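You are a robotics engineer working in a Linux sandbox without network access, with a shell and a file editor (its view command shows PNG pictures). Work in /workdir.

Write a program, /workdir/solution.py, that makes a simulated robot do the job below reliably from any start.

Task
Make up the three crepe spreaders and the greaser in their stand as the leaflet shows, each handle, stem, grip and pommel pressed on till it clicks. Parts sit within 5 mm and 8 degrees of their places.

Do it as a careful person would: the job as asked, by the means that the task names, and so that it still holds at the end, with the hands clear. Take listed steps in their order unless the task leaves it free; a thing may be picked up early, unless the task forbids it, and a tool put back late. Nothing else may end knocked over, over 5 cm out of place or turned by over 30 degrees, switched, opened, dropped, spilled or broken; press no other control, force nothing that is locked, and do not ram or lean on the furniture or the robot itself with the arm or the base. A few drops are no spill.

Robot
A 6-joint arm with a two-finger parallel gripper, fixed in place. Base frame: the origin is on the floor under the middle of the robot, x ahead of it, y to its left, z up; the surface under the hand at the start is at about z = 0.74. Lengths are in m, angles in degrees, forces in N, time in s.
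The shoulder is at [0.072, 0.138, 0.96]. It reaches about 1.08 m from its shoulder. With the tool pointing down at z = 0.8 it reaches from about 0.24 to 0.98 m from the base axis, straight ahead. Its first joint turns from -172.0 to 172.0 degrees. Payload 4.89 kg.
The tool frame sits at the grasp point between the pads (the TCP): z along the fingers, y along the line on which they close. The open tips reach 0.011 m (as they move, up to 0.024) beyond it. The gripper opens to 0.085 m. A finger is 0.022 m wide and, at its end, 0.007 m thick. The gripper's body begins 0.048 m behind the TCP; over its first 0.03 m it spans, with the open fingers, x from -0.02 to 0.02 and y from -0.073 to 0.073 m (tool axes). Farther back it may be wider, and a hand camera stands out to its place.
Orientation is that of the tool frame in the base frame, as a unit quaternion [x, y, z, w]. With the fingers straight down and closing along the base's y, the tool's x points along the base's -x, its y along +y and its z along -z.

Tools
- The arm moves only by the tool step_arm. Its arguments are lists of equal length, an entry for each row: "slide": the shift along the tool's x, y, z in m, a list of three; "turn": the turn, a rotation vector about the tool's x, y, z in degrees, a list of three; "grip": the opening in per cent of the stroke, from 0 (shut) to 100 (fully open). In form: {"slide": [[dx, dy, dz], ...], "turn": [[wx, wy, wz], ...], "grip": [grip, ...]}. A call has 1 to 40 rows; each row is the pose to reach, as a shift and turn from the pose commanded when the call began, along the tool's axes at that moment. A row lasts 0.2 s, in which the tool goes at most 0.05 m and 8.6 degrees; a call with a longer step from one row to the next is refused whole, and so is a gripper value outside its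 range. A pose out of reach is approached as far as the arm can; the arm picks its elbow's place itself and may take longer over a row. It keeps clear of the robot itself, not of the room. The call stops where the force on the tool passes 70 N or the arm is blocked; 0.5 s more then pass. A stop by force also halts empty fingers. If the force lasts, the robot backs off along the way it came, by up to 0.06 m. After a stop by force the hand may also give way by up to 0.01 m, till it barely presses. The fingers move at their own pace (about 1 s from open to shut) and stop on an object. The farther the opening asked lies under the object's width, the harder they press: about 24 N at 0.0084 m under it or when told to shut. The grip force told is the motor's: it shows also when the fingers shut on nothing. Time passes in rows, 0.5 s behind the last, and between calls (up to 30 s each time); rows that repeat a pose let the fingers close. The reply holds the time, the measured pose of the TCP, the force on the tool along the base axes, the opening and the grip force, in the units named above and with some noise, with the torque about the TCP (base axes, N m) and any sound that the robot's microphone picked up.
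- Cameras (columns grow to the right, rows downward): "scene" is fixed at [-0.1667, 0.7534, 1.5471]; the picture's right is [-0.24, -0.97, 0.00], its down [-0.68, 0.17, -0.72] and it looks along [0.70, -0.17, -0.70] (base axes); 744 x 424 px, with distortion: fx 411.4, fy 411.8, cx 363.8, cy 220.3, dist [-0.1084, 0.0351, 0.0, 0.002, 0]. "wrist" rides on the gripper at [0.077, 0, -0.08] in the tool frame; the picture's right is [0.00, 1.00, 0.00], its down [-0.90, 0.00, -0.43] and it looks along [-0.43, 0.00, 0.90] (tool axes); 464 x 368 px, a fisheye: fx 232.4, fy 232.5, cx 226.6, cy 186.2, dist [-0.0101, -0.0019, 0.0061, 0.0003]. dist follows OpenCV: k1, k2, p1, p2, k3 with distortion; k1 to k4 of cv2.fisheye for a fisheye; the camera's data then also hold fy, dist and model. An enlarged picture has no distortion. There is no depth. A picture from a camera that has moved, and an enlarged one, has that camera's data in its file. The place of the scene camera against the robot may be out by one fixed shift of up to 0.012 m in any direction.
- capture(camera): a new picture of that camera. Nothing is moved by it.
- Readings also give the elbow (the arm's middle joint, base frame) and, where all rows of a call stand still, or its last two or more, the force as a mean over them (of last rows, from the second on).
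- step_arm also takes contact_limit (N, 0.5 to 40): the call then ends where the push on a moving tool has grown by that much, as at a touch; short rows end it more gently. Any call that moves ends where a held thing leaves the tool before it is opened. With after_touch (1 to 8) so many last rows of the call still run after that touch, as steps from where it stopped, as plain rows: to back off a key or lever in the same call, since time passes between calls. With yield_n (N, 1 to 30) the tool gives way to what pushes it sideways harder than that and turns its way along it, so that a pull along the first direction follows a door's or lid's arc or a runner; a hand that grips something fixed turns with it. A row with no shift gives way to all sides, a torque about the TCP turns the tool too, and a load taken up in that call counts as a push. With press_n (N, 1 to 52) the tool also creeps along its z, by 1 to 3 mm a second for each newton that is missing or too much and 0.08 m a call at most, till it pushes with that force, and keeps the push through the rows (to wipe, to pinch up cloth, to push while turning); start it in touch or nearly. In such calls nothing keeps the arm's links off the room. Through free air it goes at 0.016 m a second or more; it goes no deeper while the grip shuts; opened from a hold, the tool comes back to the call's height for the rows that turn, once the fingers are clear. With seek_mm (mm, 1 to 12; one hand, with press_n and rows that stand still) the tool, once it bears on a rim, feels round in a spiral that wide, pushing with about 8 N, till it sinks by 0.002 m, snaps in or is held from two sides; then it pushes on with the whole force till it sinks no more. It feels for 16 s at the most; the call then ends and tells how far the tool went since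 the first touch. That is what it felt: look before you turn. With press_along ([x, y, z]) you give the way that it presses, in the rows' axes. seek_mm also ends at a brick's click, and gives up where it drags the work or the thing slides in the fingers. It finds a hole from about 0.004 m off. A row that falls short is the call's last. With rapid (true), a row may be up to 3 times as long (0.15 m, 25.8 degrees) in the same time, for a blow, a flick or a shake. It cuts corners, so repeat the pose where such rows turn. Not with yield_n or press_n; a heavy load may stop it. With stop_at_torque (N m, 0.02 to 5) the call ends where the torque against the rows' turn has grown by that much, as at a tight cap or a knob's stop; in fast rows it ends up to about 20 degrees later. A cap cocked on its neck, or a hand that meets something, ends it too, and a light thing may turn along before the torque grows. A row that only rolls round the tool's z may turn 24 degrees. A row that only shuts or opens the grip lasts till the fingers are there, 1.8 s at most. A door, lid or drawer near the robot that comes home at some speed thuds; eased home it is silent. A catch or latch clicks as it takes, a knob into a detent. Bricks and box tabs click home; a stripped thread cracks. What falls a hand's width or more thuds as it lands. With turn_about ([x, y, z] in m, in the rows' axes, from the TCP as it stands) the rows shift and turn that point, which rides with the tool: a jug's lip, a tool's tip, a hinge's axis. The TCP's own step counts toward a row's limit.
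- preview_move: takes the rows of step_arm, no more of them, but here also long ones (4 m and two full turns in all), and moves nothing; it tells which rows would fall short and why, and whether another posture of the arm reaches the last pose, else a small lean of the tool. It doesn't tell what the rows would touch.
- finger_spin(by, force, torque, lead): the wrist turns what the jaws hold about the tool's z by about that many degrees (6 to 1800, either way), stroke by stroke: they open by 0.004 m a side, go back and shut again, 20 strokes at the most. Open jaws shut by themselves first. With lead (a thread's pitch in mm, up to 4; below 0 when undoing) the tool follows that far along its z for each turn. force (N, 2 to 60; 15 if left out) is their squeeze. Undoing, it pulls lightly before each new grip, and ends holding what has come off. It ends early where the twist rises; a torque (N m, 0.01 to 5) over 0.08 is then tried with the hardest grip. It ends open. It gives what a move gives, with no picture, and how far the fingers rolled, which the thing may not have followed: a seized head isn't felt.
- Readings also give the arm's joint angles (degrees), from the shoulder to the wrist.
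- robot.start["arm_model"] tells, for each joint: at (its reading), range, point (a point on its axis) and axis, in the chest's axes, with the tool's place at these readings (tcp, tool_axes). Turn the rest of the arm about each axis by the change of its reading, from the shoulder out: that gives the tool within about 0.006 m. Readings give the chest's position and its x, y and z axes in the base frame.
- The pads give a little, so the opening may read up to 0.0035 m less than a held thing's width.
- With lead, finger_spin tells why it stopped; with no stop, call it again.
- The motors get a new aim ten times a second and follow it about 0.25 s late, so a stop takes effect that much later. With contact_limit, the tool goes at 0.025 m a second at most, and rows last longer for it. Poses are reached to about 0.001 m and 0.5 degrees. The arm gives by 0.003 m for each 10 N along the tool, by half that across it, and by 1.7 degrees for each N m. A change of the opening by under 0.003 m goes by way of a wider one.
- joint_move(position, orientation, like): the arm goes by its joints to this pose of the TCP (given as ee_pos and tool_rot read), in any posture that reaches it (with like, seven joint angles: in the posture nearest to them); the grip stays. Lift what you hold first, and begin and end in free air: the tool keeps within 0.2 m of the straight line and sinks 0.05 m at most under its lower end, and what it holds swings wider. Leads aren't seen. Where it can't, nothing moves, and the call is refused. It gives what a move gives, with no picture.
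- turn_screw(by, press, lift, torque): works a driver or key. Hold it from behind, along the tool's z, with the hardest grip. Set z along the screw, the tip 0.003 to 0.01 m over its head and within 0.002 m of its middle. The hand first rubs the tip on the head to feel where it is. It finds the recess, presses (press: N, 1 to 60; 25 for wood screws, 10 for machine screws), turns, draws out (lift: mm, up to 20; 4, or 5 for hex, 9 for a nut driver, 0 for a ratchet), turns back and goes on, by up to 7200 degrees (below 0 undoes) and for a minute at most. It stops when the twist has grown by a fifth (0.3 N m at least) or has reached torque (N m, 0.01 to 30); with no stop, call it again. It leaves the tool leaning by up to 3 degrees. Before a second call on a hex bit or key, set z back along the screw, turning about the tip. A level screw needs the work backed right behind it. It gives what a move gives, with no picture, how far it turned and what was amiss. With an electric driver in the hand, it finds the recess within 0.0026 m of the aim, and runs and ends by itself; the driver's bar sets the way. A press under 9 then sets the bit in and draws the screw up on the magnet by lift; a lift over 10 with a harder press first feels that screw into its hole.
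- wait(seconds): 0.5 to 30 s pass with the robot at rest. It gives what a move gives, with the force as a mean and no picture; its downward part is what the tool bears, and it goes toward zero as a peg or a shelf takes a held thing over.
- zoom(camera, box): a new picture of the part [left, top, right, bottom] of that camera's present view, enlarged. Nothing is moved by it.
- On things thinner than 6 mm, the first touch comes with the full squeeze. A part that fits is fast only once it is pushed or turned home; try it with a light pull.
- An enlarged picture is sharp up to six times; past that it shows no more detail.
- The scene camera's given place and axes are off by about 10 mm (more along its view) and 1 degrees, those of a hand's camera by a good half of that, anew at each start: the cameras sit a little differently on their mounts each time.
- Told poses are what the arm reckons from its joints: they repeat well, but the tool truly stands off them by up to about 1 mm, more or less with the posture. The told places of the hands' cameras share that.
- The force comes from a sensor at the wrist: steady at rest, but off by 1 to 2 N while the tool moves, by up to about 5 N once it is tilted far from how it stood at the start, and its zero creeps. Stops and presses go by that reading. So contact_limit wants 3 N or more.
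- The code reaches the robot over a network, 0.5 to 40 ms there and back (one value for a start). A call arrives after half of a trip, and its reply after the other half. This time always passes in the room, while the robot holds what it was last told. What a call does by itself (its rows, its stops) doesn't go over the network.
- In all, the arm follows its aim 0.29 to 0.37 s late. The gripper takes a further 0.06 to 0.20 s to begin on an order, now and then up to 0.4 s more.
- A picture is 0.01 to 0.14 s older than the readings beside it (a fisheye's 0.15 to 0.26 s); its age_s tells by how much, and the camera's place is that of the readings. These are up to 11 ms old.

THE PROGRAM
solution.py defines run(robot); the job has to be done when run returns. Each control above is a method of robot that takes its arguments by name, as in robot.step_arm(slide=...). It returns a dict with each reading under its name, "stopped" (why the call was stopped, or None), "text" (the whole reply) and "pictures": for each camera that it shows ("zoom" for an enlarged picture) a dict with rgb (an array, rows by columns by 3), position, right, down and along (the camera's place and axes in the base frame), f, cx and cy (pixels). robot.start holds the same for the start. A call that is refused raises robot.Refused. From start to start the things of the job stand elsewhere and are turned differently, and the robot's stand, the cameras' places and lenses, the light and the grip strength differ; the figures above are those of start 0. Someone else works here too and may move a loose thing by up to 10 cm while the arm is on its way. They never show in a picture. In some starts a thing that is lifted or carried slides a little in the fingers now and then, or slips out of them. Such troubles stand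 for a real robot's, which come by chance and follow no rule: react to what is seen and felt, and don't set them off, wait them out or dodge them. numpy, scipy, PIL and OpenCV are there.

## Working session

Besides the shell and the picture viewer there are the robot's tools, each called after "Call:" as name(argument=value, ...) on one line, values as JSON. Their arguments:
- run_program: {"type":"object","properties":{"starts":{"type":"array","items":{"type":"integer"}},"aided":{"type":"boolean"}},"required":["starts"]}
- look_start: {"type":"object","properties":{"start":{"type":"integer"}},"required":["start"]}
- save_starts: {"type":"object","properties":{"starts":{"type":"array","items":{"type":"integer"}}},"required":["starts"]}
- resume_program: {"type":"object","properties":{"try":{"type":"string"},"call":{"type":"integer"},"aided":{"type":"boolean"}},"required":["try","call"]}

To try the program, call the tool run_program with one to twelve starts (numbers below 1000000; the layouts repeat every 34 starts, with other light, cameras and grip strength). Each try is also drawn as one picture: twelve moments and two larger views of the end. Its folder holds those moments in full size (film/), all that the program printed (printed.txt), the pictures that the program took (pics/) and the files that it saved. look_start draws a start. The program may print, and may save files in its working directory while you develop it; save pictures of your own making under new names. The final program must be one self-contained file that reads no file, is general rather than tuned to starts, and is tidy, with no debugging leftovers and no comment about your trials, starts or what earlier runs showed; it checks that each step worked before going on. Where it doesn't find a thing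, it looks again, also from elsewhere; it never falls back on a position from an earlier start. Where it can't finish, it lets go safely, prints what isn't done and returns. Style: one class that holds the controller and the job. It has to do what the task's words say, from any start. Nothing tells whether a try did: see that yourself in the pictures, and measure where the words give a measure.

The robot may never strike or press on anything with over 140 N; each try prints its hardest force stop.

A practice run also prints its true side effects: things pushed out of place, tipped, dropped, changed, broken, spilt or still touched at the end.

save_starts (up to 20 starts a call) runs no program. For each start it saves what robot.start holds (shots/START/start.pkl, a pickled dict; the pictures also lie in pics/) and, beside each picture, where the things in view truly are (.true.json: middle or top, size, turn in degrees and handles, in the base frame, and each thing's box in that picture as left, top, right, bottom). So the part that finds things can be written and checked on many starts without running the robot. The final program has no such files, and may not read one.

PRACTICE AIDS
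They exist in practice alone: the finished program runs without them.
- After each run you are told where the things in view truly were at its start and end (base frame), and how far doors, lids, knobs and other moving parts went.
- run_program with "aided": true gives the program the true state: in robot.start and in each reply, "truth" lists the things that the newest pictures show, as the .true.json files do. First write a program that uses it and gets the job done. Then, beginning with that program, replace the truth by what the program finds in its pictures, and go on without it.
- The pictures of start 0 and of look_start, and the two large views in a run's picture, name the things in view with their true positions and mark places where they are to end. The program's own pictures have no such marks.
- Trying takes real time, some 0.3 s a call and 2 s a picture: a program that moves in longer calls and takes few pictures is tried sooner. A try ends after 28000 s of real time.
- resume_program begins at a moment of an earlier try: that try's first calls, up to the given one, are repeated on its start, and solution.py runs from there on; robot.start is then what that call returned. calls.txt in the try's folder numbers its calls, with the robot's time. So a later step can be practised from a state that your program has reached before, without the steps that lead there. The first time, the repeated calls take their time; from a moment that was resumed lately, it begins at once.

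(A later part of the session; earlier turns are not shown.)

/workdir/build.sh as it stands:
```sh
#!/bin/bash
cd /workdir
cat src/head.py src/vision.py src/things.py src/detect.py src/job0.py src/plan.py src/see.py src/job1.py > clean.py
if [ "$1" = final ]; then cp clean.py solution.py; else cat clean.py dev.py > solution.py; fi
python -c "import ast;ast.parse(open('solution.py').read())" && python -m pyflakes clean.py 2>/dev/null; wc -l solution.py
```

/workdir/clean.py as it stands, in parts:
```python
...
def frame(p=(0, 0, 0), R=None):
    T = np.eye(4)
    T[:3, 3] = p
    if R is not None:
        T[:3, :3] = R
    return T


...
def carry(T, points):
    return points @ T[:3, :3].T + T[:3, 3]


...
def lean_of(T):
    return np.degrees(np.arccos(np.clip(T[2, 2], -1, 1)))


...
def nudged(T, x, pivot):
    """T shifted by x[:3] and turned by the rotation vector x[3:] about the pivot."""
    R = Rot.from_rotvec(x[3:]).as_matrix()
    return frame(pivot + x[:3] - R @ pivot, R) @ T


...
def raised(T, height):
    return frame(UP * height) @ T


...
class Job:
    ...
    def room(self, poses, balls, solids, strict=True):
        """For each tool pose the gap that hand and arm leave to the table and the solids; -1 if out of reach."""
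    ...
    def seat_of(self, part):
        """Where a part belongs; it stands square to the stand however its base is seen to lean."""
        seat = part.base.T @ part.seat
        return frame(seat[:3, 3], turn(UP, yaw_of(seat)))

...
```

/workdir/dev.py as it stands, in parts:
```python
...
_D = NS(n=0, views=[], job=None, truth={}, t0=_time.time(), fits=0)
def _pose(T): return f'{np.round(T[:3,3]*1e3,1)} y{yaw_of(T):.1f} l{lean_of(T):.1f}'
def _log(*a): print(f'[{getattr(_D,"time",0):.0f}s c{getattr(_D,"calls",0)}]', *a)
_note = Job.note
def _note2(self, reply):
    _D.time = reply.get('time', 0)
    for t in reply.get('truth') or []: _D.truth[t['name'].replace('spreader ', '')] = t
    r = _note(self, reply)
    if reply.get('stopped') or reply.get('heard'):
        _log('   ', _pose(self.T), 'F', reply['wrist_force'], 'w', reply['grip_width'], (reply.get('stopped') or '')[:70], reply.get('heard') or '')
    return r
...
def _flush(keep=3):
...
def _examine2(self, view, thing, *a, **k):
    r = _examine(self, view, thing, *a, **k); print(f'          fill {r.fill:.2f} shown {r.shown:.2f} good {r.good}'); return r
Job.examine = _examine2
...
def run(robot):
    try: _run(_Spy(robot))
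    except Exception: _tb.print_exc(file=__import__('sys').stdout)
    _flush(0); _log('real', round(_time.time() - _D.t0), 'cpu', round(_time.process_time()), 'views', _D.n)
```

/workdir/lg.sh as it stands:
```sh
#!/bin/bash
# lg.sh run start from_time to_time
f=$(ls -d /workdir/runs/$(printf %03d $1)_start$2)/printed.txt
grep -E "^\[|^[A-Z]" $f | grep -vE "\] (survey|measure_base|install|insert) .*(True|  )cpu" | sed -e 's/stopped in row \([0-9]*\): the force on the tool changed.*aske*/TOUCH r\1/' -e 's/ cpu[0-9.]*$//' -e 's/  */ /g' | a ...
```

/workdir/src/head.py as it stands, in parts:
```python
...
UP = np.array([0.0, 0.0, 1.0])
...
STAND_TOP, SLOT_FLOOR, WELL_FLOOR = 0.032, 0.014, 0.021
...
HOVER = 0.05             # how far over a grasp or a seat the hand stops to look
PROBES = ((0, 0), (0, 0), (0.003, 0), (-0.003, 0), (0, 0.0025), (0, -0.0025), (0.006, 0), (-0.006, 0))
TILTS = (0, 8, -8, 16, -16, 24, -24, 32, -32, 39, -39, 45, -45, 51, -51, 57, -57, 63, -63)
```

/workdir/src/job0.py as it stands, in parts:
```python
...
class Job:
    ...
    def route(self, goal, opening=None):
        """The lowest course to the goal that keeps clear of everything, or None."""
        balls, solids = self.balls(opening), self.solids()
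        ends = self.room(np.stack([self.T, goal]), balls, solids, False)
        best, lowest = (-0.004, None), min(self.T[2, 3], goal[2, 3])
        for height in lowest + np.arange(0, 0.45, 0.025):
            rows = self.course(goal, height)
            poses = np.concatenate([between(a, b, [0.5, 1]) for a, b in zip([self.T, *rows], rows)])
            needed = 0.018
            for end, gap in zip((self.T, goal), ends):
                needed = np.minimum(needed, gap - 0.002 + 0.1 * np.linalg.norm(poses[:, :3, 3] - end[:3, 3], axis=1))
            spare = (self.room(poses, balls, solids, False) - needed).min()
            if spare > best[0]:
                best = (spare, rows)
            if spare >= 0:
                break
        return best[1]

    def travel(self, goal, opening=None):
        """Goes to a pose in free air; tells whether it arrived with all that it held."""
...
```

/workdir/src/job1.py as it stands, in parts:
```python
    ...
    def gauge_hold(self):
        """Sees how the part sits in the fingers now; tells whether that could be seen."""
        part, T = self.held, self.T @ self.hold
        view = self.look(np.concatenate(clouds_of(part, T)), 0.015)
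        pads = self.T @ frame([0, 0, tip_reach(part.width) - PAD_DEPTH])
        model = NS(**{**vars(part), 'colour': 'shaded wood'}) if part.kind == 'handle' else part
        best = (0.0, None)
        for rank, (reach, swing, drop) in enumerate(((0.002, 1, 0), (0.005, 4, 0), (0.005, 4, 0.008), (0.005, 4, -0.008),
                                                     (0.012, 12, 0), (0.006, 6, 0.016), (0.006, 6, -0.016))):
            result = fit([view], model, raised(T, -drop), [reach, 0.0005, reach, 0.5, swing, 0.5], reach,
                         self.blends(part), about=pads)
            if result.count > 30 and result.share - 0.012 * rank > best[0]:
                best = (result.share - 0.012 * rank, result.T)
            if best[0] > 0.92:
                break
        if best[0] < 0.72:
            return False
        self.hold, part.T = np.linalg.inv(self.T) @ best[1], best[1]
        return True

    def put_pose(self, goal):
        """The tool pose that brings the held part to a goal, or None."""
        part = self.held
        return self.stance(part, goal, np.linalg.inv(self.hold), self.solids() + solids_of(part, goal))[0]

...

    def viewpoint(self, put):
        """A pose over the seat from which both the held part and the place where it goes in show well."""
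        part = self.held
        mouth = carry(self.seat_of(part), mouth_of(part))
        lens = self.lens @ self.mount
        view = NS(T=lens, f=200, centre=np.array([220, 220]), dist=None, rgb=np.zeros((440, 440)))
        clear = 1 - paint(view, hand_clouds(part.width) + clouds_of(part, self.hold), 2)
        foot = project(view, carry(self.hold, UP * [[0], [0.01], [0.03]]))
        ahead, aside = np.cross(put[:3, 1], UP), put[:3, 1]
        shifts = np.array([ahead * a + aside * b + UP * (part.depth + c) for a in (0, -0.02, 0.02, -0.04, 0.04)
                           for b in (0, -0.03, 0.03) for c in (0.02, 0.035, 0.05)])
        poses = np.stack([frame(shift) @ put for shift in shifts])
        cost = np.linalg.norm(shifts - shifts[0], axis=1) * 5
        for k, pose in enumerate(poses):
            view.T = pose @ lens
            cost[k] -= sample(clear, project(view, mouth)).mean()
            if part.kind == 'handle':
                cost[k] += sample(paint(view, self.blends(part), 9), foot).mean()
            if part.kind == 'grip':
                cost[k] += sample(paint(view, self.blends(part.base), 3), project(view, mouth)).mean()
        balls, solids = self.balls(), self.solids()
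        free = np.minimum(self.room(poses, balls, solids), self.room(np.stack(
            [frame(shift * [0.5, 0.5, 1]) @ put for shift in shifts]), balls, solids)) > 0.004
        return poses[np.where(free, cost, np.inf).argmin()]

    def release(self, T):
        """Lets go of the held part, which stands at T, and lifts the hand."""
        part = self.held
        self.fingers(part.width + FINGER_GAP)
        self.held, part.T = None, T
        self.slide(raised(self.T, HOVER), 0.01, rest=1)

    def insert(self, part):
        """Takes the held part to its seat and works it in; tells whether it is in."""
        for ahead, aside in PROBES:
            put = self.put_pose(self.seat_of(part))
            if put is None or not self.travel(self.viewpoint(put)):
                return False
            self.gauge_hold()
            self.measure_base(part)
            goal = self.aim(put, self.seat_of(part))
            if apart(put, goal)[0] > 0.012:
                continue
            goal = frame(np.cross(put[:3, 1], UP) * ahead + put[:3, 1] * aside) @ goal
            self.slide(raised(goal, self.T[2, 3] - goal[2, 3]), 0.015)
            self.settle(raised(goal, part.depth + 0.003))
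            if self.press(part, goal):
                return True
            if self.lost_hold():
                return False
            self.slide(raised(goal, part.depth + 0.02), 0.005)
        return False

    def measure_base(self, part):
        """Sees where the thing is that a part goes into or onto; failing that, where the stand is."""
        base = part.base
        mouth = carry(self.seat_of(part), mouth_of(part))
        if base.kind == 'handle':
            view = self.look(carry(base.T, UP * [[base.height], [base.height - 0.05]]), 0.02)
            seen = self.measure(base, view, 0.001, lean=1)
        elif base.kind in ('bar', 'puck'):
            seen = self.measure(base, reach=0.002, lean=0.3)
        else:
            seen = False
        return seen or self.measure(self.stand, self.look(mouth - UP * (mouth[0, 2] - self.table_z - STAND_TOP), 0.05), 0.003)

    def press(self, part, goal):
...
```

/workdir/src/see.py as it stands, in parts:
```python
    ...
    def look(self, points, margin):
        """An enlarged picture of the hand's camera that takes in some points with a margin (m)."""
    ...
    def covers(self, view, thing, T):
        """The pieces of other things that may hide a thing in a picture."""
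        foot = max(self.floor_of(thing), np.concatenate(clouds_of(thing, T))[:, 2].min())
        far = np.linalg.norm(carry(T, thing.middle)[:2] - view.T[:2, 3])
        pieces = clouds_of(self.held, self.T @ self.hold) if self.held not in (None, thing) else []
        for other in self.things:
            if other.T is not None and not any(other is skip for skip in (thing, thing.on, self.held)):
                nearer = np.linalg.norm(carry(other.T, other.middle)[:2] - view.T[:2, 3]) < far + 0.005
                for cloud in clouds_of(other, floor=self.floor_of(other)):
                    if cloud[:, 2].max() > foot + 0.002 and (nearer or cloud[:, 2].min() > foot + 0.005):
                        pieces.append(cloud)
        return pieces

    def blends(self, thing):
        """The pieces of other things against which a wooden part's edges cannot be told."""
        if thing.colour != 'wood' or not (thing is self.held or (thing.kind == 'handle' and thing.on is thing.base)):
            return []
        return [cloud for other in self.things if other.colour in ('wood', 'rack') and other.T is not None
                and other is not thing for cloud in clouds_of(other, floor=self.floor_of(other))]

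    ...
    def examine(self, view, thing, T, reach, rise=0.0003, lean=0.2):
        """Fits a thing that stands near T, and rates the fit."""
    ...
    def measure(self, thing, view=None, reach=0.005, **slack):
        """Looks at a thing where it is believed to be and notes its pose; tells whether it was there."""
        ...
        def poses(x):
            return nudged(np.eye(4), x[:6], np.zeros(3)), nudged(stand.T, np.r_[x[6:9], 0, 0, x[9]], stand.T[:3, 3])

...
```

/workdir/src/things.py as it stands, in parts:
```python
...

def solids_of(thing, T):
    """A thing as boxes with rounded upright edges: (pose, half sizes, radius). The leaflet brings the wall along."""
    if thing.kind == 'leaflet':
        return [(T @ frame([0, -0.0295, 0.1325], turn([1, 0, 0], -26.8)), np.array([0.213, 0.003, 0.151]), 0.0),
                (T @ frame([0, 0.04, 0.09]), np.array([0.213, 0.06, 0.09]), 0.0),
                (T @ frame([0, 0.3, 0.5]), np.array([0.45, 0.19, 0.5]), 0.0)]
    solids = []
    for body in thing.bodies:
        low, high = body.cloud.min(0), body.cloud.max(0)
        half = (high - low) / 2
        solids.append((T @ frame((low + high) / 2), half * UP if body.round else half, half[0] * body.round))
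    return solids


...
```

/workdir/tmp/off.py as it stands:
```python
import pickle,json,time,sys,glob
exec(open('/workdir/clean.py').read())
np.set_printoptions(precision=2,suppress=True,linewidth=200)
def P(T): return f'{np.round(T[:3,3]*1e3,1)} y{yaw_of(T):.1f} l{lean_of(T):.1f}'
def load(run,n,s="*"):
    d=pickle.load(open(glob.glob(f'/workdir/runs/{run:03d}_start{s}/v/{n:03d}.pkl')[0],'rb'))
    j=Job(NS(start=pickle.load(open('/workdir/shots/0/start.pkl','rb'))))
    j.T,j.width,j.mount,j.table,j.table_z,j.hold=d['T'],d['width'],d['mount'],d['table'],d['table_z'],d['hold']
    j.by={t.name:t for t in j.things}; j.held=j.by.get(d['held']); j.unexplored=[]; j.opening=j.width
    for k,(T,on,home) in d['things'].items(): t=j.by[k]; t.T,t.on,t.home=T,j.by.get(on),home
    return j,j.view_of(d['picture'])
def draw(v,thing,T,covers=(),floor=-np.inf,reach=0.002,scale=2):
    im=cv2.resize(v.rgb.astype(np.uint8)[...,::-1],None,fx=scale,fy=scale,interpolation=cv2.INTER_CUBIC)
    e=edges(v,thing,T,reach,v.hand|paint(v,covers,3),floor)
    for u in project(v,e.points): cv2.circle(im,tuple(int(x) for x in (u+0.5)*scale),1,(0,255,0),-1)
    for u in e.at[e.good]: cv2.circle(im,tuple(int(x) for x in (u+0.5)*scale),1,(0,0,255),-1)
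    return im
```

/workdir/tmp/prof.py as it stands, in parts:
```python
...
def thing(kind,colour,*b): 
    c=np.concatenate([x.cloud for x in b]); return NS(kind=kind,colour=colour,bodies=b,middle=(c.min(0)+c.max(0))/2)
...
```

View /workdir/tmp/m.png

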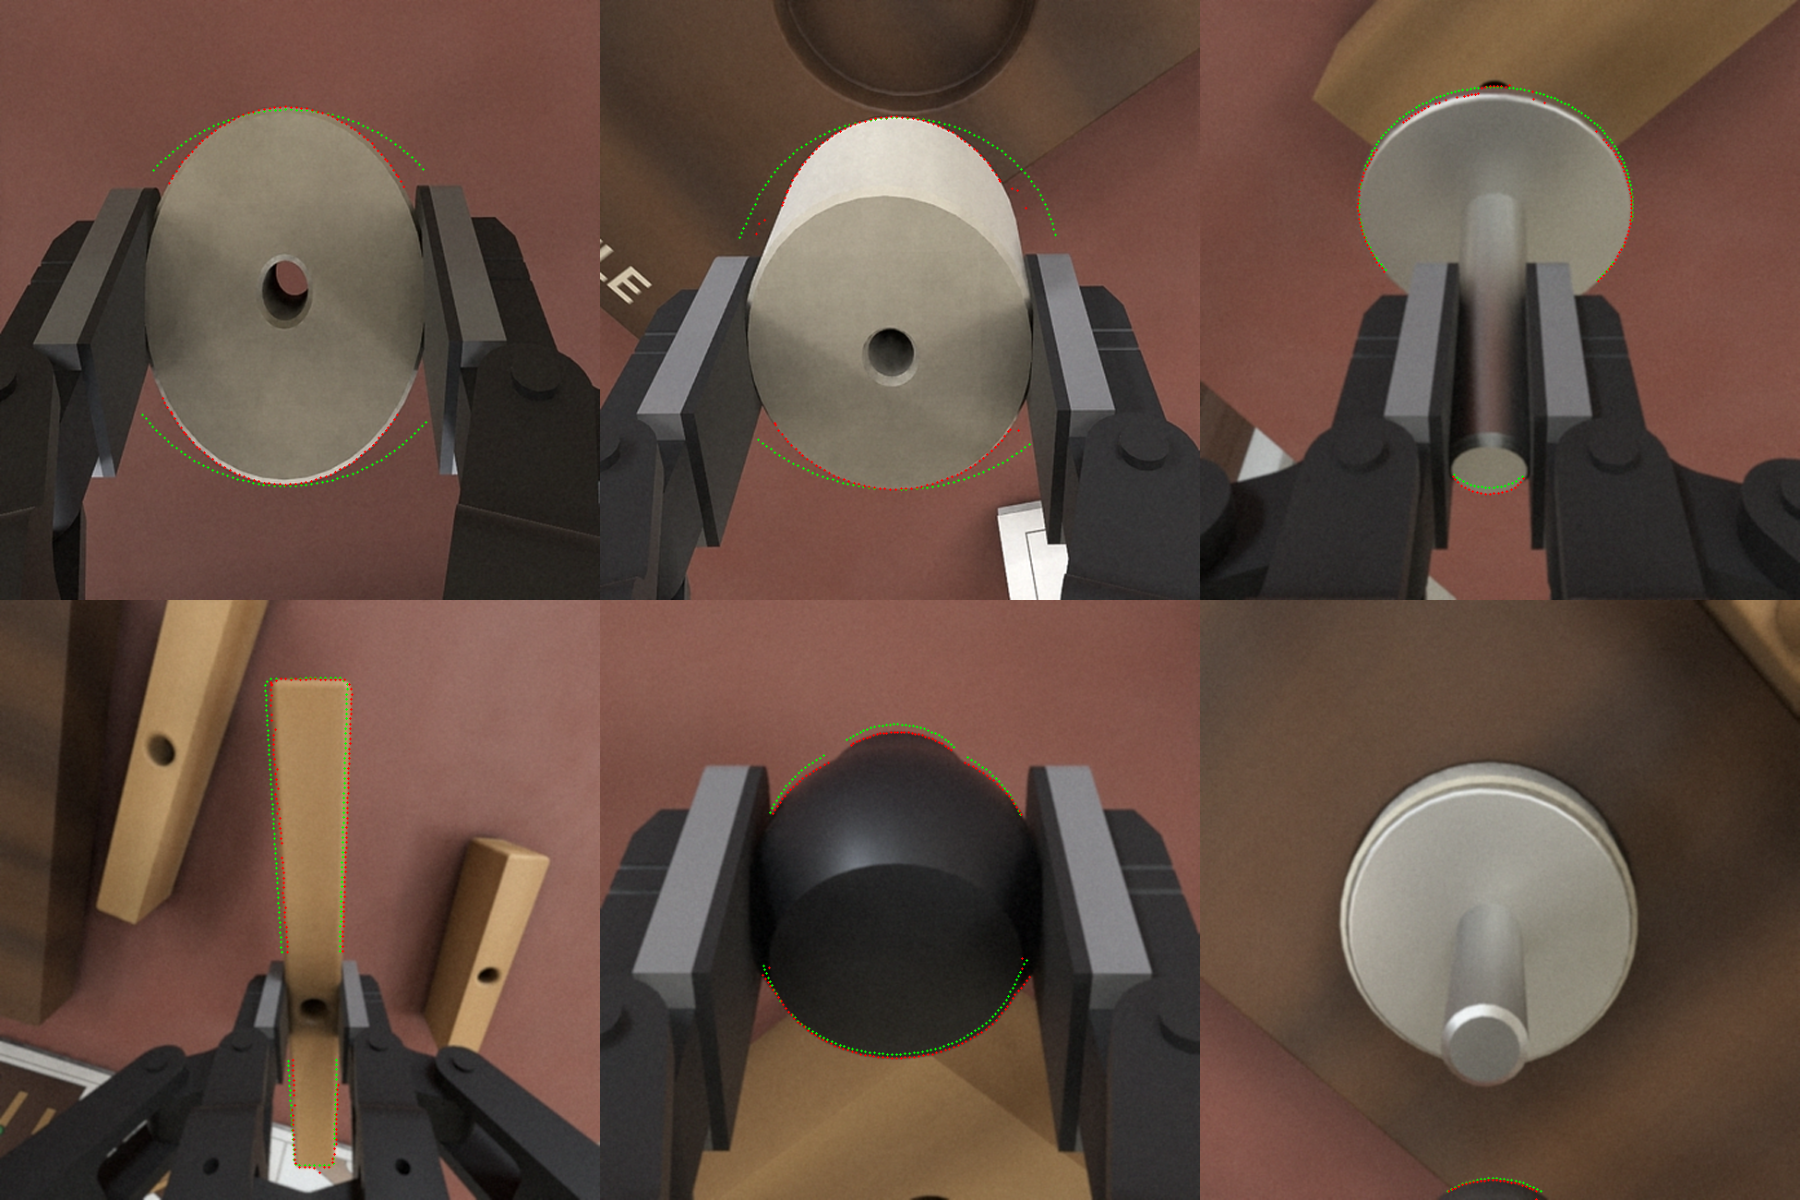

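```bash
cd /workdir && cat > sub.py <<'E'
def sub(f,a,b,n=1):
    s=open(f).read(); assert a in s,(f,a); open(f,'w').write(s.replace(a,b,n))
def cut(f,a,b,new):
    s=open(f).read(); i=s.index(a); k=s.index(b,i+1) if b else len(s); open(f,'w').write(s[:i]+new+s[k:])
E
python - <<'E'
exec(open('/workdir/sub.py').read())
sub('src/job1.py',"""        model = NS(**{**vars(part), 'colour': 'shaded wood'}) if part.kind == 'handle' else part
""","""        model = as_held(part, self.hold, self.width)
""")
sub('src/things.py','''def solids_of(''','''def as_held(part, hold, width):
    """A part as it looks between the fingers: wood lies in their shade, and felt is squashed."""
    model = NS(**vars(part))
    if part.colour == 'wood':
        model.colour = 'shaded wood'
    if part.kind == 'puck':
        cloud, across = part.bodies[0].cloud, hold[1, :3]
        squash = max(0.0, 1 - (width + 0.0005) / part.width)
        model.bodies = [NS(cloud=cloud - squash * np.outer((cloud - part.middle) @ across, across), round=True)]
    return model


def solids_of(''')
sub('src/see.py',"""            if other.T is not None and not any(other is skip for skip in (thing, thing.on, self.held)):
""","""            flush = thing.kind == 'puck' and other.on is thing
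            if other.T is not None and not flush and not any(other is skip for skip in (thing, thing.on, self.held)):
""")
sub('src/job1.py',"""        elif base.kind in ('bar', 'puck'):
            seen = self.measure(base, reach=0.002, lean=0.3)
        else:
            seen = False
""","""        else:
            seen = base is not self.stand and self.measure(base.base if base.kind == 'stem' else base, reach=0.002)
""")
sub('dev.py',"""def _log(*a): print(f'[{getattr(_D,"time",0):.0f}s c{getattr(_D,"calls",0)}]', *a)""",
"""_D.file = open('log.txt', 'w', buffering=1); _D.was = {}; _D.rel = None
def _log(*a): print(f'[{getattr(_D,"time",0):.0f}s c{getattr(_D,"calls",0)}]', *a, file=_D.file)
_print = print
def print(*a, **k):
    _print(*a, **k)
    if not k: _log('SAY', *a)
def _watch(self, reply):
    for t in reply.get('truth') or []:
        n = t['name'].replace('spreader ', ''); c = np.array(t['centre'])
        if self.held is not None and self.held.name == n:
            rel = carry(np.linalg.inv(self.T), c)
            if _D.rel is not None and _D.rel[0] == n and np.linalg.norm(rel - _D.rel[1]) > 0.0035: _log('TRUTH SLID', n, (rel - _D.rel[1]) * 1e3); _D.rel = None
            if _D.rel is None or _D.rel[0] != n: _D.rel = (n, rel)
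            _D.was.pop(n, None)
        else:
            if _D.rel is not None and _D.rel[0] == n: _D.rel = None; _log('TRUTH LET GO', n, c * 1e3, np.array(t.get('size', 0)) * 1e3)
            if n in _D.was and np.linalg.norm(c - _D.was[n]) > 0.004: _log('TRUTH MOVED', n, _D.was[n] * 1e3, c * 1e3)
            _D.was[n] = c""")
sub('dev.py',"    r = _note(self, reply)\n","    r = _note(self, reply); _watch(self, reply)\n")
sub('dev.py',"print(f'          fill {r.fill:.2f} shown {r.shown:.2f} good {r.good}')","print(f'          fill {r.fill:.2f} shown {r.shown:.2f} good {r.good}', file=_D.file)")
sub('dev.py',"_flush(0); _log('real',","_flush(0); print('real',")
sub('lg.sh','printed.txt','log.txt')
E
./build.sh
cat > tmp/t1.py <<'E'
exec(open('/workdir/tmp/off.py').read())
for s,n in ((0,79),(0,80),(0,83),(0,84),(4,80),(4,84),(4,85),(4,90),(4,31),(0,31),(0,32),(4,32)):
    j,v=load(11,n,s); t=j.held; h=j.hold; j.look=lambda *a:v
    log=[]; f0=fit
    def fit(*a,**k):
        r=f0(*a,**k); log.append(f'{r.share:.2f}/{r.count}'); return r
    ok=j.gauge_hold(); fit=f0
    print(s,n,t.name,ok,(j.hold[:3,3]-h[:3,3])*1e3,f'{lean_of(np.linalg.inv(h)@j.hold):.1f}',*log)
for s,n in ((0,96),(4,97)):
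    j,v=load(11,n,s); t=j.by['felt puck']; r=j.examine(v,t,t.T,0.002); print(P(t.T),P(r.T),r.share,r.count)
E
python tmp/t1.py
```

```text
1519 solution.py
0 79 felt puck True [ 1.3  -0.36 -0.73] 0.7 0.99/152
0 80 felt puck True [ 0.98 -0.27 -0.41] 0.4 0.97/153
0 83 felt puck True [ 0.32 -0.51 -0.27] 0.2 0.99/156
0 84 felt puck True [ 0.33 -0.49 -0.28] 0.2 1.00/156
4 80 felt puck True [-0.44  0.48 -0.96] 1.1 0.99/152
4 84 felt puck True [ 0.52  0.46 -1.48] 1.2 1.00/149
4 85 felt puck True [ 0.58  0.44 -1.53] 1.3 1.00/149
4 90 greaser stem True [-0.93 -0.16  0.34] 0.6 0.75/162 0.78/162 0.83/162 0.77/162 0.78/162 0.62/160 0.77/162
4 31 long bar True [1.17 1.2  4.77] 1.0 0.75/175 0.75/175 0.81/177 0.75/175 0.81/177 0.81/177 0.75/175
0 31 long bar True [-0.34  0.1  -0.73] 0.1 0.96/154
0 32 long bar True [-0.02 -0.06  0.27] 0.2 0.99/144
4 32 long bar True [-1.39 -0.51 -4.62] 0.8 0.92/176
[575.  635.5 761. ] y69.1 l0.0 [574.9 635.4 761.4] y69.1 l0.1 0.891156462585034 147
[684.8 515.9 761.5] y-47.2 l0.0 [684.8 515.  762. ] y-47.2 l0.1 0.875 152
```

```bash
cd /workdir && python - <<'E'
exec(open('/workdir/sub.py').read())
cut('src/job1.py',"        best = (0.0, None)\n","    def put_pose",'''        best = NS(share=0.0)
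        for reach, swing, drop in ((0.002, 1, 0), (0.005, 4, 0), (0.005, 4, 0.008), (0.005, 4, -0.008),
                                   (0.012, 12, 0), (0.006, 6, 0.016), (0.006, 6, -0.016)):
            result = fit([view], model, raised(T, -drop), [reach, 0.0005, reach, 0.5, swing, 0.5], reach,
                         self.blends(part), about=pads)
            if result.count > 30 and 1 - result.share < 0.6 * (1 - best.share):
                best = result
            if best.share > 0.9:
                break
        if best.share < 0.65:
            return False
        self.hold, part.T = np.linalg.inv(self.T) @ best.T, best.T
        return True

''')
E
./build.sh
```

```text
1519 solution.py
```

Call:
run_program(starts=[1,5,6,7,8,9], aided=true)

```text
start 1: the program ran to its end; ended at 525 s after 327 calls; force stops 0; side effects: none; picture: runs/012_start1/film.png
truly, at the start (base frame, m): spreader stand middle [0.623, 0.514, 0.756], turned -43.0 degrees; short spreader bar middle [0.413, 0.678, 0.76], turned 143.0 degrees; medium spreader bar middle [0.47, 0.63, 0.76], turned -50.0 degrees; long spreader bar middle [0.403, 0.526, 0.76], turned -134.0 degrees; felt puck middle [0.504, 0.342, 0.754], turned -118.0 degrees; short spreader handle middle [0.916, 0.278, 0.81], turned -45.0 degrees; red grip middle [0.533, 0.259, 0.757], turned 161.0 degrees; medium spreader handle middle [0.834, 0.361, 0.822], turned -45.0 degrees; green grip middle [0.62, 0.303, 0.757], turned -155.0 degrees; long spreader handle middle [0.875, 0.319, 0.835], turned -45.0 degrees; blue grip middle [0.83, 0.614, 0.757], turned 140.0 degrees; greaser stem middle [0.959, 0.234, 0.797], turned -45.0 degrees; black pommel middle [0.766, 0.23, 0.756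], turned -126.0 degrees
truly, at the end (base frame, m): spreader stand middle [0.623, 0.514, 0.756], turned -43.0 degrees; short spreader bar middle [0.545, 0.595, 0.774], turned 137.0 degrees; medium spreader bar middle [0.594, 0.55, 0.774], turned -43.0 degrees; long spreader bar middle [0.643, 0.503, 0.774], turned -43.0 degrees; felt puck middle [0.698, 0.453, 0.775], turned -127.0 degrees; short spreader handle middle [0.545, 0.595, 0.842], turned -34.0 degrees; red grip middle [0.545, 0.595, 0.895], turned 148.0 degrees; medium spreader handle middle [0.594, 0.55, 0.854], turned -43.0 degrees; green grip middle [0.595, 0.55, 0.92], turned -151.0 degrees; long spreader handle middle [0.643, 0.503, 0.867], turned -28.0 degrees; blue grip middle [0.642, 0.503, 0.945], turned 90.0 degrees; greaser stem middle [0.698, 0.453, 0.81], turned 17.0 degrees; black pommel middle [0.698, 0.453, 0.848], turned -133.0 degrees
The spreaders and the greaser are made up.
real 746 cpu 19 views 112

start 5: the program ran to its end; ended at 514 s after 310 calls; force stops 0; side effects: none; picture: runs/012_start5/film.png
truly, at the start (base frame, m): spreader stand middle [0.405, 0.392, 0.756], turned 50.0 degrees; short spreader bar middle [0.382, 0.784, 0.76], turned 133.0 degrees; medium spreader bar middle [0.574, 0.652, 0.76], turned 69.0 degrees; long spreader bar middle [0.154, 0.613, 0.76], turned -91.0 degrees; felt puck middle [0.501, 0.174, 0.754], turned 155.0 degrees; short spreader handle middle [0.821, 0.477, 0.81], turned -34.0 degrees; red grip middle [0.545, 0.57, 0.757], turned -178.0 degrees; medium spreader handle middle [0.725, 0.542, 0.822], turned -34.0 degrees; green grip middle [0.784, 0.348, 0.757], turned -48.0 degrees; long spreader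 handle middle [0.773, 0.51, 0.835], turned -34.0 degrees; blue grip middle [0.643, 0.201, 0.757], turned 73.0 degrees; greaser stem middle [0.873, 0.443, 0.797], turned -34.0 degrees; black pommel middle [0.847, 0.27, 0.756], turned -111.0 degrees
truly, at the end (base frame, m): spreader stand middle [0.405, 0.392, 0.756], turned 50.0 degrees; short spreader bar middle [0.328, 0.31, 0.774], turned 50.0 degrees; medium spreader bar middle [0.371, 0.361, 0.774], turned 50.0 degrees; long spreader bar middle [0.415, 0.412, 0.774], turned -130.0 degrees; felt puck middle [0.463, 0.471, 0.775], turned 155.0 degrees; short spreader handle middle [0.328, 0.31, 0.842], turned -33.0 degrees; red grip middle [0.328, 0.311, 0.895], turned 171.0 degrees; medium spreader handle middle [0.371, 0.361, 0.855], turned -40.0 degrees; green grip middle [0.371, 0.361, 0.92], turned -29.0 degrees; long spreader handle middle [0.415, 0.412, 0.867], turned -25.0 degrees; blue grip middle [0.415, 0.412, 0.945], turned 101.0 degrees; greaser stem middle [0.463, 0.471, 0.81], turned -115.0 degrees; black pommel middle [0.463, 0.471, 0.848], turned -114.0 degrees
The spreaders and the greaser are made up.
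real 719 cpu 18 views 102

start 6: the program ran to its end; ended at 477 s after 300 calls; force stops 0; side effects: none; picture: runs/012_start6/film.png
truly, at the start (base frame, m): spreader stand middle [0.59, 0.478, 0.756], turned 133.0 degrees; short spreader bar middle [0.249, 0.518, 0.76], turned -161.0 degrees; medium spreader bar middle [0.376, 0.573, 0.76], turned -61.0 degrees; long spreader bar middle [0.382, 0.771, 0.76], turned 163.0 degrees; felt puck middle [0.842, 0.441, 0.754], turned 140.0 degrees; short spreader handle middle [0.794, 0.224, 0.81], turned -20.0 degrees; red grip middle [0.426, 0.337, 0.757], turned -74.0 degrees; medium spreader handle middle [0.685, 0.264, 0.822], turned -20.0 degrees; green grip middle [0.822, 0.359, 0.757], turned -65.0 degrees; long spreader handle middle [0.74, 0.244, 0.835], turned -20.0 degrees; blue grip middle [0.557, 0.109, 0.757], turned -174.0 degrees; greaser stem middle [0.852, 0.202, 0.797], turned -20.0 degrees; black pommel middle [0.975, 0.305, 0.756], turned 112.0 degrees; drilled block middle [0.77, 0.233, 0.758], turned -20.0 degrees
truly, at the end (base frame, m): spreader stand middle [0.59, 0.478, 0.756], turned 133.0 degrees; short spreader bar middle [0.662, 0.392, 0.774], turned 133.0 degrees; medium spreader bar middle [0.617, 0.441, 0.774], turned -47.0 degrees; long spreader bar middle [0.57, 0.49, 0.774], turned 133.0 degrees; felt puck middle [0.518, 0.545, 0.775], turned 123.0 degrees; short spreader handle middle [0.662, 0.392, 0.842], turned -24.0 degrees; red grip middle [0.663, 0.393, 0.895], turned -106.0 degrees; medium spreader handle middle [0.617, 0.441, 0.855], turned -17.0 degrees; green grip middle [0.617, 0.442, 0.92], turned -81.0 degrees; long spreader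 handle middle [0.57, 0.49, 0.867], turned 6.0 degrees; blue grip middle [0.57, 0.49, 0.945], turned -138.0 degrees; greaser stem middle [0.518, 0.545, 0.81], turned -17.0 degrees; black pommel middle [0.518, 0.545, 0.848], turned 125.0 degrees
The spreaders and the greaser are made up.
real 659 cpu 14 views 91

start 7: the program ran to its end; ended at 494 s after 302 calls; force stops 0; side effects: none; picture: runs/012_start7/film.png
truly, at the start (base frame, m): spreader stand middle [0.559, 0.417, 0.756], turned -140.0 degrees; short spreader bar middle [0.333, 0.781, 0.76], turned -177.0 degrees; medium spreader bar middle [0.432, 0.653, 0.76], turned -117.0 degrees; long spreader bar middle [0.295, 0.55, 0.76], turned -77.0 degrees; felt puck middle [0.701, 0.207, 0.754], turned 68.0 degrees; short spreader handle middle [0.869, 0.229, 0.81], turned -53.0 degrees; red grip middle [0.672, 0.109, 0.757], turned 37.0 degrees; medium spreader handle middle [0.799, 0.322, 0.822], turned -53.0 degrees; green grip middle [0.876, 0.341, 0.757], turned -84.0 degrees; long spreader handle middle [0.834, 0.275, 0.835], turned -53.0 degrees; blue grip middle [0.804, 0.14, 0.757], turned -149.0 degrees; greaser stem middle [0.906, 0.18, 0.797], turned -53.0 degrees; black pommel middle [0.606, 0.152, 0.756], turned 81.0 degrees; drilled block middle [0.853, 0.25, 0.758], turned -53.0 degrees
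truly, at the end (base frame, m): spreader stand middle [0.559, 0.417, 0.756], turned -140.0 degrees; short spreader bar middle [0.647, 0.485, 0.774], turned 40.0 degrees; medium spreader bar middle [0.596, 0.441, 0.774], turned -140.0 degrees; long spreader bar middle [0.545, 0.398, 0.774], turned -140.0 degrees; felt puck middle [0.487, 0.35, 0.775], turned 139.0 degrees; short spreader handle middle [0.647, 0.485, 0.842], turned -28.0 degrees; red grip middle [0.647, 0.485, 0.895], turned 69.0 degrees; medium spreader handle middle [0.596, 0.441, 0.854], turned -43.0 degrees; green grip middle [0.596, 0.441, 0.92], turned -82.0 degrees; long spreader handle middle [0.545, 0.398, 0.867], turned -35.0 degrees; blue grip middle [0.545, 0.398, 0.945], turned -124.0 degrees; greaser stem middle [0.487, 0.35, 0.81], turned -50.0 degrees; black pommel middle [0.487, 0.35, 0.848], turned 75.0 degrees
The spreaders and the greaser are made up.
real 690 cpu 15 views 97

start 8: the program ran to its end; ended at 489 s after 290 calls; force stops 0; side effects: none; picture: runs/012_start8/film.png
truly, at the start (base frame, m): spreader stand middle [0.579, 0.393, 0.756], turned 49.0 degrees; short spreader bar middle [0.382, 0.483, 0.76], turned 107.0 degrees; medium spreader bar middle [0.268, 0.46, 0.76], turned -143.0 degrees; long spreader bar middle [0.336, 0.683, 0.76], turned -19.0 degrees; felt puck middle [0.658, 0.171, 0.754], turned 2.0 degrees; short spreader handle middle [0.817, 0.225, 0.81], turned -41.0 degrees; red grip middle [0.948, 0.358, 0.757], turned 52.0 degrees; medium spreader handle middle [0.73, 0.302, 0.822], turned -41.0 degrees; green grip middle [0.928, 0.271, 0.757], turned -127.0 degrees; long spreader handle middle [0.774, 0.263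, 0.835], turned -41.0 degrees; blue grip middle [0.812, 0.384, 0.757], turned -129.0 degrees; greaser stem middle [0.864, 0.184, 0.797], turned -41.0 degrees; black pommel middle [0.816, 0.098, 0.756], turned -78.0 degrees; drilled block middle [0.798, 0.242, 0.758], turned -41.0 degrees
truly, at the end (base frame, m): spreader stand middle [0.579, 0.393, 0.756], turned 49.0 degrees; short spreader bar middle [0.5, 0.313, 0.774], turned 49.0 degrees; medium spreader bar middle [0.544, 0.363, 0.774], turned 49.0 degrees; long spreader bar middle [0.589, 0.414, 0.774], turned -131.0 degrees; felt puck middle [0.639, 0.47, 0.775], turned 6.0 degrees; short spreader handle middle [0.5, 0.313, 0.842], turned -27.0 degrees; red grip middle [0.5, 0.313, 0.895], turned 56.0 degrees; medium spreader handle middle [0.544, 0.363, 0.854], turned -25.0 degrees; green grip middle [0.544, 0.363, 0.92], turned -132.0 degrees; long spreader handle middle [0.589, 0.414, 0.867], turned -25.0 degrees; blue grip middle [0.589, 0.414, 0.945], turned -118.0 degrees; greaser stem middle [0.639, 0.47, 0.81], turned -34.0 degrees; black pommel middle [0.639, 0.47, 0.848], turned -74.0 degrees
The spreaders and the greaser are made up.
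real 694 cpu 15 views 96

start 9: the program ran to its end; ended at 561 s after 357 calls; force stops 0; side effects: none; picture: runs/012_start9/film.png
truly, at the start (base frame, m): spreader stand middle [0.39, 0.564, 0.756], turned -140.0 degrees; short spreader bar middle [0.191, 0.667, 0.76], turned -36.0 degrees; medium spreader bar middle [0.322, 0.72, 0.76], turned -47.0 degrees; long spreader bar middle [0.109, 0.734, 0.76], turned -75.0 degrees; felt puck middle [0.782, 0.501, 0.754], turned 35.0 degrees; short spreader handle middle [0.735, 0.317, 0.81], turned -46.0 degrees; red grip middle [0.648, 0.258, 0.757], turned 66.0 degrees; medium spreader handle middle [0.653, 0.4, 0.822], turned -46.0 degrees; green grip middle [0.349, 0.3, 0.757], turned 8.0 degrees; long spreader handle middle [0.694, 0.359, 0.835], turned -46.0 degrees; blue grip middle [0.559, 0.399, 0.757], turned -102.0 degrees; greaser stem middle [0.778, 0.273, 0.797], turned -46.0 degrees; black pommel middle [0.468, 0.339, 0.756], turned 83.0 degrees
truly, at the end (base frame, m): spreader stand middle [0.39, 0.564, 0.756], turned -140.0 degrees; short spreader bar middle [0.479, 0.632, 0.774], turned 41.0 degrees; medium spreader bar middle [0.428, 0.589, 0.774], turned 40.0 degrees; long spreader bar middle [0.377, 0.545, 0.774], turned 40.0 degrees; felt puck middle [0.32, 0.495, 0.775], turned 93.0 degrees; short spreader handle middle [0.48, 0.632, 0.842], turned -12.0 degrees; red grip middle [0.48, 0.632, 0.895], turned 99.0 degrees; medium spreader handle middle [0.428, 0.588, 0.854], turned -20.0 degrees; green grip middle [0.428, 0.588, 0.92], turned 26.0 degrees; long spreader handle middle [0.377, 0.545, 0.867], turned -21.0 degrees; blue grip middle [0.377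, 0.545, 0.945], turned -84.0 degrees; greaser stem middle [0.32, 0.495, 0.81], turned 17.0 degrees; black pommel middle [0.32, 0.495, 0.848], turned 146.0 degrees
The spreaders and the greaser are made up.
real 779 cpu 17 views 106
```

```bash
cd /workdir; for s in 1 5 6 7 8 9; do echo == $s; ./lg.sh 12 $s | grep -E "False|slipped|forget|NO ROUTE|push|set_down|TRUTH (SLID|MOVED)|left the tool|put_aside" | cut -c1-135; done
```

```text
== 1
[190s c119] TRUTH SLID short bar [ 0.29 -1.94 7.6 ]
[221s c140] press long handle False off [ 0.24 -0.38 15.16]
[237s c152] TRUTH SLID long handle [ 0.47 -0.6 -5.49]
[349s c213] TRUTH MOVED green grip [620. 303. 757.] [655. 250. 757.]
[349s c214] forget green grip 
[349s c216] pick green grip False
[422s c261] NO ROUTE [503.2 342.2 824.3] y-157.5 l179.7 -> [730.2 487.1 825.9] y-95.5 l178.7
[422s c261] insert felt puck False
[431s c267] set_down True
[431s c267] put_aside 
== 5
[192s c114] TRUTH SLID short bar [-1.2 -0.71 3.5 ]
== 6
[134s c82] press medium bar False off [-0.04 -0.25 16.01]
[380s c245] measure_base felt puck False
== 7
[203s c124] TRUTH SLID long handle [ 0.27 0.09 -3.6 ]
[233s c144] TRUTH SLID medium handle [ 0.19 -0.39 -3.9 ]
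[265s c164] TRUTH SLID short handle [ 0.35 -1.13 -3.5 ]
[384s c237] NO ROUTE [699.6 206.2 823.7] y-172.3 l179.4 -> [460.2 374.9 842.9] y-102.3 l179.0
[384s c237] insert felt puck False
[393s c243] set_down True
[393s c243] put_aside 
[411s c254] measure_base felt puck False
== 8
[70s c39] forget blue grip 
[319s c188] TRUTH MOVED green grip [928. 271. 757.] [965. 181. 757.]
[319s c189] forget green grip 
[319s c191] pick green grip False
== 9
[111s c64] press long bar False off [-0.09 -0.02 16.95]
[125s c76] TRUTH SLID long bar [-1.76 0.33 8.53]
[408s c259] NO ROUTE [782.2 500.4 824.2] y-157.8 l179.9 -> [295.2 520.5 842.2] y-102.1 l178.7
[408s c259] insert felt puck False
[418s c265] set_down True
[418s c265] put_aside 
[430s c275] NO ROUTE [666.8 596.5 824.3] y-143.2 l179.7 -> [295.4 521.1 841.5] y-102.1 l178.4
[430s c275] insert felt puck False
[439s c281] set_down True
[439s c281] put_aside 
[451s c292] NO ROUTE [667.5 596.8 824.3] y-143.1 l179.7 -> [295.7 521.1 842. ] y-102.1 l178.6
[451s c292] insert felt puck False
[460s c298] set_down True
[460s c298] put_aside 
```

```bash
cd /workdir && ./lg.sh 12 1 178 240 | cut -c1-130; echo; ./lg.sh 12 6 115 150 | cut -c1-130; echo;  ./lg.sh 12 9 88 130 | cut -c1-130
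```

```text
[178s c110] v54 fit short bar 1.00/154 [595. 604.2 806. ] y46.8 l0.9 d[0.07 0.01 0.03] a0.6 err[-0.73 0.39 0.01]
[178s c110] gauge_hold True hold [ 0.39 0.19 45.51] axis [ -0.47 0.06 -57.3 ]
[178s c111] v55 fit stand 1.00/112 [621.1 513.6 739.3] y-43.5 l0.1 d[-1.31 -0.51 0.04] a0.1 err[-1.87 -0.46 -0.71]
[178s c111] measure_base short bar True
[187s c117] [544.6 594.8 815.4] y-133.3 l179.4 F [0.7, -0.5, -1.3] w 0.0178 TOUCH r6 
[189s c118] [544.9 595. 806.9] y-133.3 l179.6 F [0.9, 0.0, -0.9] w 0.0178 TOUCH r9 
[189s c118] press short bar True off [0.69 0.17 7.91]
[189s c118] insert short bar True
[190s c119] TRUTH SLID short bar [ 0.29 -1.94 7.6 ]
[192s c120] TRUTH LET GO short bar [545. 594. 774.] [ 18. 120. 40.]
[192s c121] v56 fit short bar 1.00/200 [544.5 594.5 754.6] y46.6 l1.0 d[ 0.73 -0.34 1.16] a1.0 err[-0.25 0.65 0.63]
[192s c121] confirm short bar True
[192s c121] survey 
[192s c121] plan_move long handle cost 0.3 pick [875.4 319.1 919.4] y-165.6 l180.0 put [641.1 502.3 951.3] y-148.5 l180.0
[198s c124] v58 fit long handle 0.98/194 [873.6 319.2 747.7] y-45.6 l0.5 d[-1.17 0.34 0.23] a0.4 err[-0.79 0.44 -0.33]
[206s c129] pick long handle True
[206s c130] v59 fit long handle 1.00/86 [873.2 319.2 797.7] y-45.6 l0.6 d[-0.43 0.2 0.17] a0.2 err[-1.02 -0.26 -0.26]
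[206s c130] gauge_hold True hold [ 1.2 0.34 171.37] axis [ -0.24 -0.08 -57.3 ]
[212s c132] v60 fit long handle 1.00/132 [658.8 477.5 814.4] y-28.8 l0.9 d[0.23 0.53 0.34] a0.7 err[-0.4 0.11 0.37]
[212s c132] gauge_hold True hold [ -0.47 0.26 170.93] axis [ 0.49 -0.03 -57.3 ]
[212s c133] v61 fit long bar 0.95/220 [642.3 502.5 753.4] y46.6 l0.1 d[1.12 0.16 0.15] a0.1 err[-0.77 -0.57 -0.59]
[212s c133] measure_base long handle True
[219s c139] [643.1 502.2 965.5] y-148.5 l179.6 F [0.0, 0.6, 0.7] w 0.0129 TOUCH r5 
[221s c140] [643.4 502.4 965.5] y-148.5 l179.7 F [0.2, 0.5, 0.8] w 0.0129 TOUCH r6 
[221s c140] press long handle False off [ 0.24 -0.38 15.16]
[224s c143] v62 fit long handle 1.00/132 [657.5 477.3 814. ] y-28.1 l0.1 d[-0.53 -0.01 0.23] a0.1 err[-0.56 -0.52 1. ]
[224s c143] gauge_hold True hold [ 0.27 0.12 170.53] axis [ 0.35 0.03 -57.3 ]
[224s c144] v63 fit long bar 1.00/220 [643. 503.7 753.5] y46.7 l0.1 d[0.72 1.21 0.08] a0.1 err[-0.05 0.64 -0.5 ]
[224s c144] measure_base long handle True
[232s c150] [644. 504.4 959.7] y-148.5 l179.4 F [0.3, 0.7, -0.9] w 0.0129 TOUCH r8 
[234s c151] [644.7 504.6 956.2] y-148.1 l179.9 F [0.2, 0.2, -0.8] w 0.0129 TOUCH r9 
[237s c152] TRUTH SLID long handle [ 0.47 -0.6 -5.49]
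[237s c152] [643.7 504.1 945.8] y-148.1 l179.6 F [0.3, -0.4, 12.9] w 0.0129 snap
[237s c152] press long handle True off [-0.48 -0.04 -4.22]
[237s c152] insert long handle True

[122s c71] pick medium bar True
[122s c72] v34 fit medium bar 0.96/144 [377. 572.6 789.9] y29.5 l0.3 d[-0. -0.37 -0. ] a0.4 err[-0.15 -0.37 0.87]
[122s c72] gauge_hold True hold [ 0.04 0.16 46.07] axis [ 0.15 -0.58 -57.3 ]
[125s c74] v35 fit medium bar 0.95/97 [609.9 475.4 820.6] y42.7 l0.6 d[-0.15 0.23 0.3 ] a0.4 err[0.1 0.42 0.63]
[125s c74] gauge_hold True hold [ 0.16 0.13 45.57] axis [ -0.25 -0.66 -57.3 ]
[125s c75] v36 fit stand 1.00/203 [590. 478. 740.1] y133.2 l0.0 d[0.11 0.19 0.04] a0.1 err[0.04 0.01 0.14]
[125s c75] measure_base medium bar True
[133s c81] [616. 441.5 816.3] y-136.7 l179.2 F [0.8, -0.8, -0.2] w 0.0178 TOUCH r6 
[134s c82] [616.1 441.1 815.7] y-136.8 l179.0 F [0.2, 0.1, -0.7] w 0.0178 TOUCH r4 
[134s c82] press medium bar False off [-0.04 -0.25 16.01]
[137s c85] v37 fit medium bar 0.96/96 [610.3 476.7 821.5] y43.4 l0.4 d[0.06 0.6 0.19] a0.3 err[ 0.24 -0.16 1.52]
[137s c85] gauge_hold True hold [ 0.14 0.06 45.28] axis [ -0.47 -0.56 -57.3 ]
[137s c86] v38 fit stand 0.99/207 [590. 478.1 740.2] y133.1 l0.1 d[0.02 0.04 0.05] a0.0 err[0.06 0.06 0.2 ]
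[137s c86] measure_base medium bar True
[148s c92] [616.3 441.3 800.6] y-137.3 l179.4 F [1.0, 0.2, -0.3] w 0.0178 TOUCH r17 
[148s c92] press medium bar True off [0.3 0.07 1.16]
[148s c92] insert medium bar True

[95s c53] pick long bar True
[95s c54] v31 fit long bar 0.98/168 [109.5 733. 789.7] y15.7 l0.4 d[ 0.09 -0.34 0.05] a0.4 err[ 0.33 -0.02 -0.28]
[95s c54] gauge_hold True hold [-0.97 -0.12 46.04] axis [ 0.55 -0.06 -57.3 ]
[102s c56] v32 fit long bar 0.92/162 [375.6 595.4 806.7] y130.5 l0.6 d[ 0.78 -0.05 0.88] a0.6 err[0.41 0.52 0.73]
[102s c56] gauge_hold True hold [-0.94 -0.18 45.31] axis [ -0.08 0.11 -57.3 ]
[102s c57] v33 fit stand 1.00/234 [390.6 563.7 739.8] y-139.4 l0.1 d[0.33 0.1 0.35] a0.1 err[ 0.61 -0.28 -0.21]
[102s c57] measure_base long bar True
[110s c63] [378.5 543.8 816.3] y-49.1 l180.0 F [-0.7, 0.3, 0.2] w 0.0181 TOUCH r5 
[111s c64] [378.3 544. 816.1] y-49.2 l179.7 F [-0.2, 0.6, -0.5] w 0.0181 TOUCH r3 
[111s c64] press long bar False off [-0.09 -0.02 16.95]
[114s c67] v34 fit long bar 0.91/164 [375.1 594.5 807.2] y130.5 l0.1 d[ 0.77 -0.08 0.1 ] a0.4 err[1.17 0.53 0.2 ]
[114s c67] gauge_hold True hold [-0.76 -0.21 45.34] axis [ -0.38 0.19 -57.3 ]
[114s c68] v35 fit stand 0.99/236 [390.9 563.9 739.9] y-139.5 l0.1 d[0.29 0.18 0.15] a0.1 err[ 0.9 -0.1 -0.07]
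[114s c68] measure_base long bar True
[122s c74] [378.6 544.2 815.5] y-49.5 l179.6 F [-0.2, 0.6, -0.5] w 0.0181 TOUCH r5 
[124s c75] [378.6 544. 808.2] y-49.5 l179.3 F [0.0, 1.2, -0.6] w 0.0181 TOUCH r8 
[124s c75] press long bar True off [-0.13 -0.19 8.88]
[124s c75] insert long bar True
[125s c76] TRUTH SLID long bar [-1.76 0.33 8.53]
[127s c77] TRUTH LET GO long bar [377. 545. 774.] [ 18. 180. 40.]
[127s c78] v36 fit long bar 0.99/220 [378.5 544.6 754.8] y-49.4 l0.6 d[ 0.25 -0.43 0.84] a0.6 err[ 1.33 -0.39 0.83]
[127s c78] confirm long bar True
[127s c78] survey 
[127s c78] plan_move medium bar cost 0.3 pick [321.5 721. 785.3] y-136.8 l179.7 put [429. 588.6 799.7] y-49.5 l180.0
```

```bash
cd /workdir && python - <<'E'
exec(open('/workdir/sub.py').read())
sub('src/job0.py',"best, lowest = (-0.004, None), min(self.T[2, 3], goal[2, 3])","best, lowest = (-np.inf, None), min(self.T[2, 3], goal[2, 3])")
sub('src/job0.py',"""            spare = (self.room(poses, balls, solids, False) - needed).min()
            if spare > best[0]:
""","""            gaps = self.room(poses, balls, solids, False)
            spare = (gaps - needed).min()
            if spare > best[0] + 0.0005 and gaps.min() > min(*ends, 0.005) - 0.002:
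""")
cut('src/job1.py',"    def viewpoint","        part = self.held\n        mouth",'''    def viewpoints(self, put):
        """Poses over the seat from which both the held part and the place where it goes in show well, best first."""
''')
cut('src/job1.py',"        free = np.minimum(self.room(poses","    def release",'''        halfway = np.stack([frame(shift * [0.5, 0.5, 1]) @ put for shift in shifts])
        gap = np.min([self.room(way, balls, solids) for way in (poses, halfway)]
                     + [self.room(raised(poses, rise), balls, solids, False) for rise in (0.03, 0.06)], 0)
        order = np.argsort(cost + np.maximum(0.015 - gap, 0) * 50)
        return [*poses[order[gap[order] > 0.004][:3]], raised(put, HOVER)]

''')
sub('src/job1.py',"""        for ahead, aside in PROBES:
            put = self.put_pose(self.seat_of(part))
            if put is None or not self.travel(self.viewpoint(put)):
                return False
""","""        for ahead, aside, spin in np.multiply(PROBES, (0.002, 0.0012, 0.7) if part.kind == 'bar' else (0.003, 0.002, 0)):
            put = self.put_pose(self.seat_of(part))
            if put is None or not any(self.held and self.travel(pose) for pose in self.viewpoints(put)):
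                return False
""")
sub('src/job1.py',"""            goal = frame(np.cross(put[:3, 1], UP) * ahead + put[:3, 1] * aside) @ goal
""","""            shift = np.cross(put[:3, 1], UP) * ahead + put[:3, 1] * aside
            goal = nudged(goal, np.r_[shift, UP * np.radians(spin)], goal[:3, 3])
""")
cut('src/head.py',"PROBES =","TILTS =","""# Offsets (ahead, aside, spin) by which one try after another feels for a seat, in units of the part's play.
PROBES = ((0, 0, 0), (0, 0, 0), (1, 0, 0), (-1, 0, 0), (0, 1, 0), (0, -1, 0), (2, 0, 1), (-2, 0, -1), (0, 0, 0))
""")
sub('src/job1.py',"""        return seen or self.measure(self.stand, self.look(mouth - UP * (mouth[0, 2] - self.table_z - STAND_TOP), 0.05), 0.003)
""","""        mouth[:, 2] = self.table_z + STAND_TOP
        return seen or any(self.measure(self.stand, self.look(mouth, margin), 0.003) for margin in (0.06, 0.2))
""")
E
./build.sh
```

```text
1525 solution.py
```

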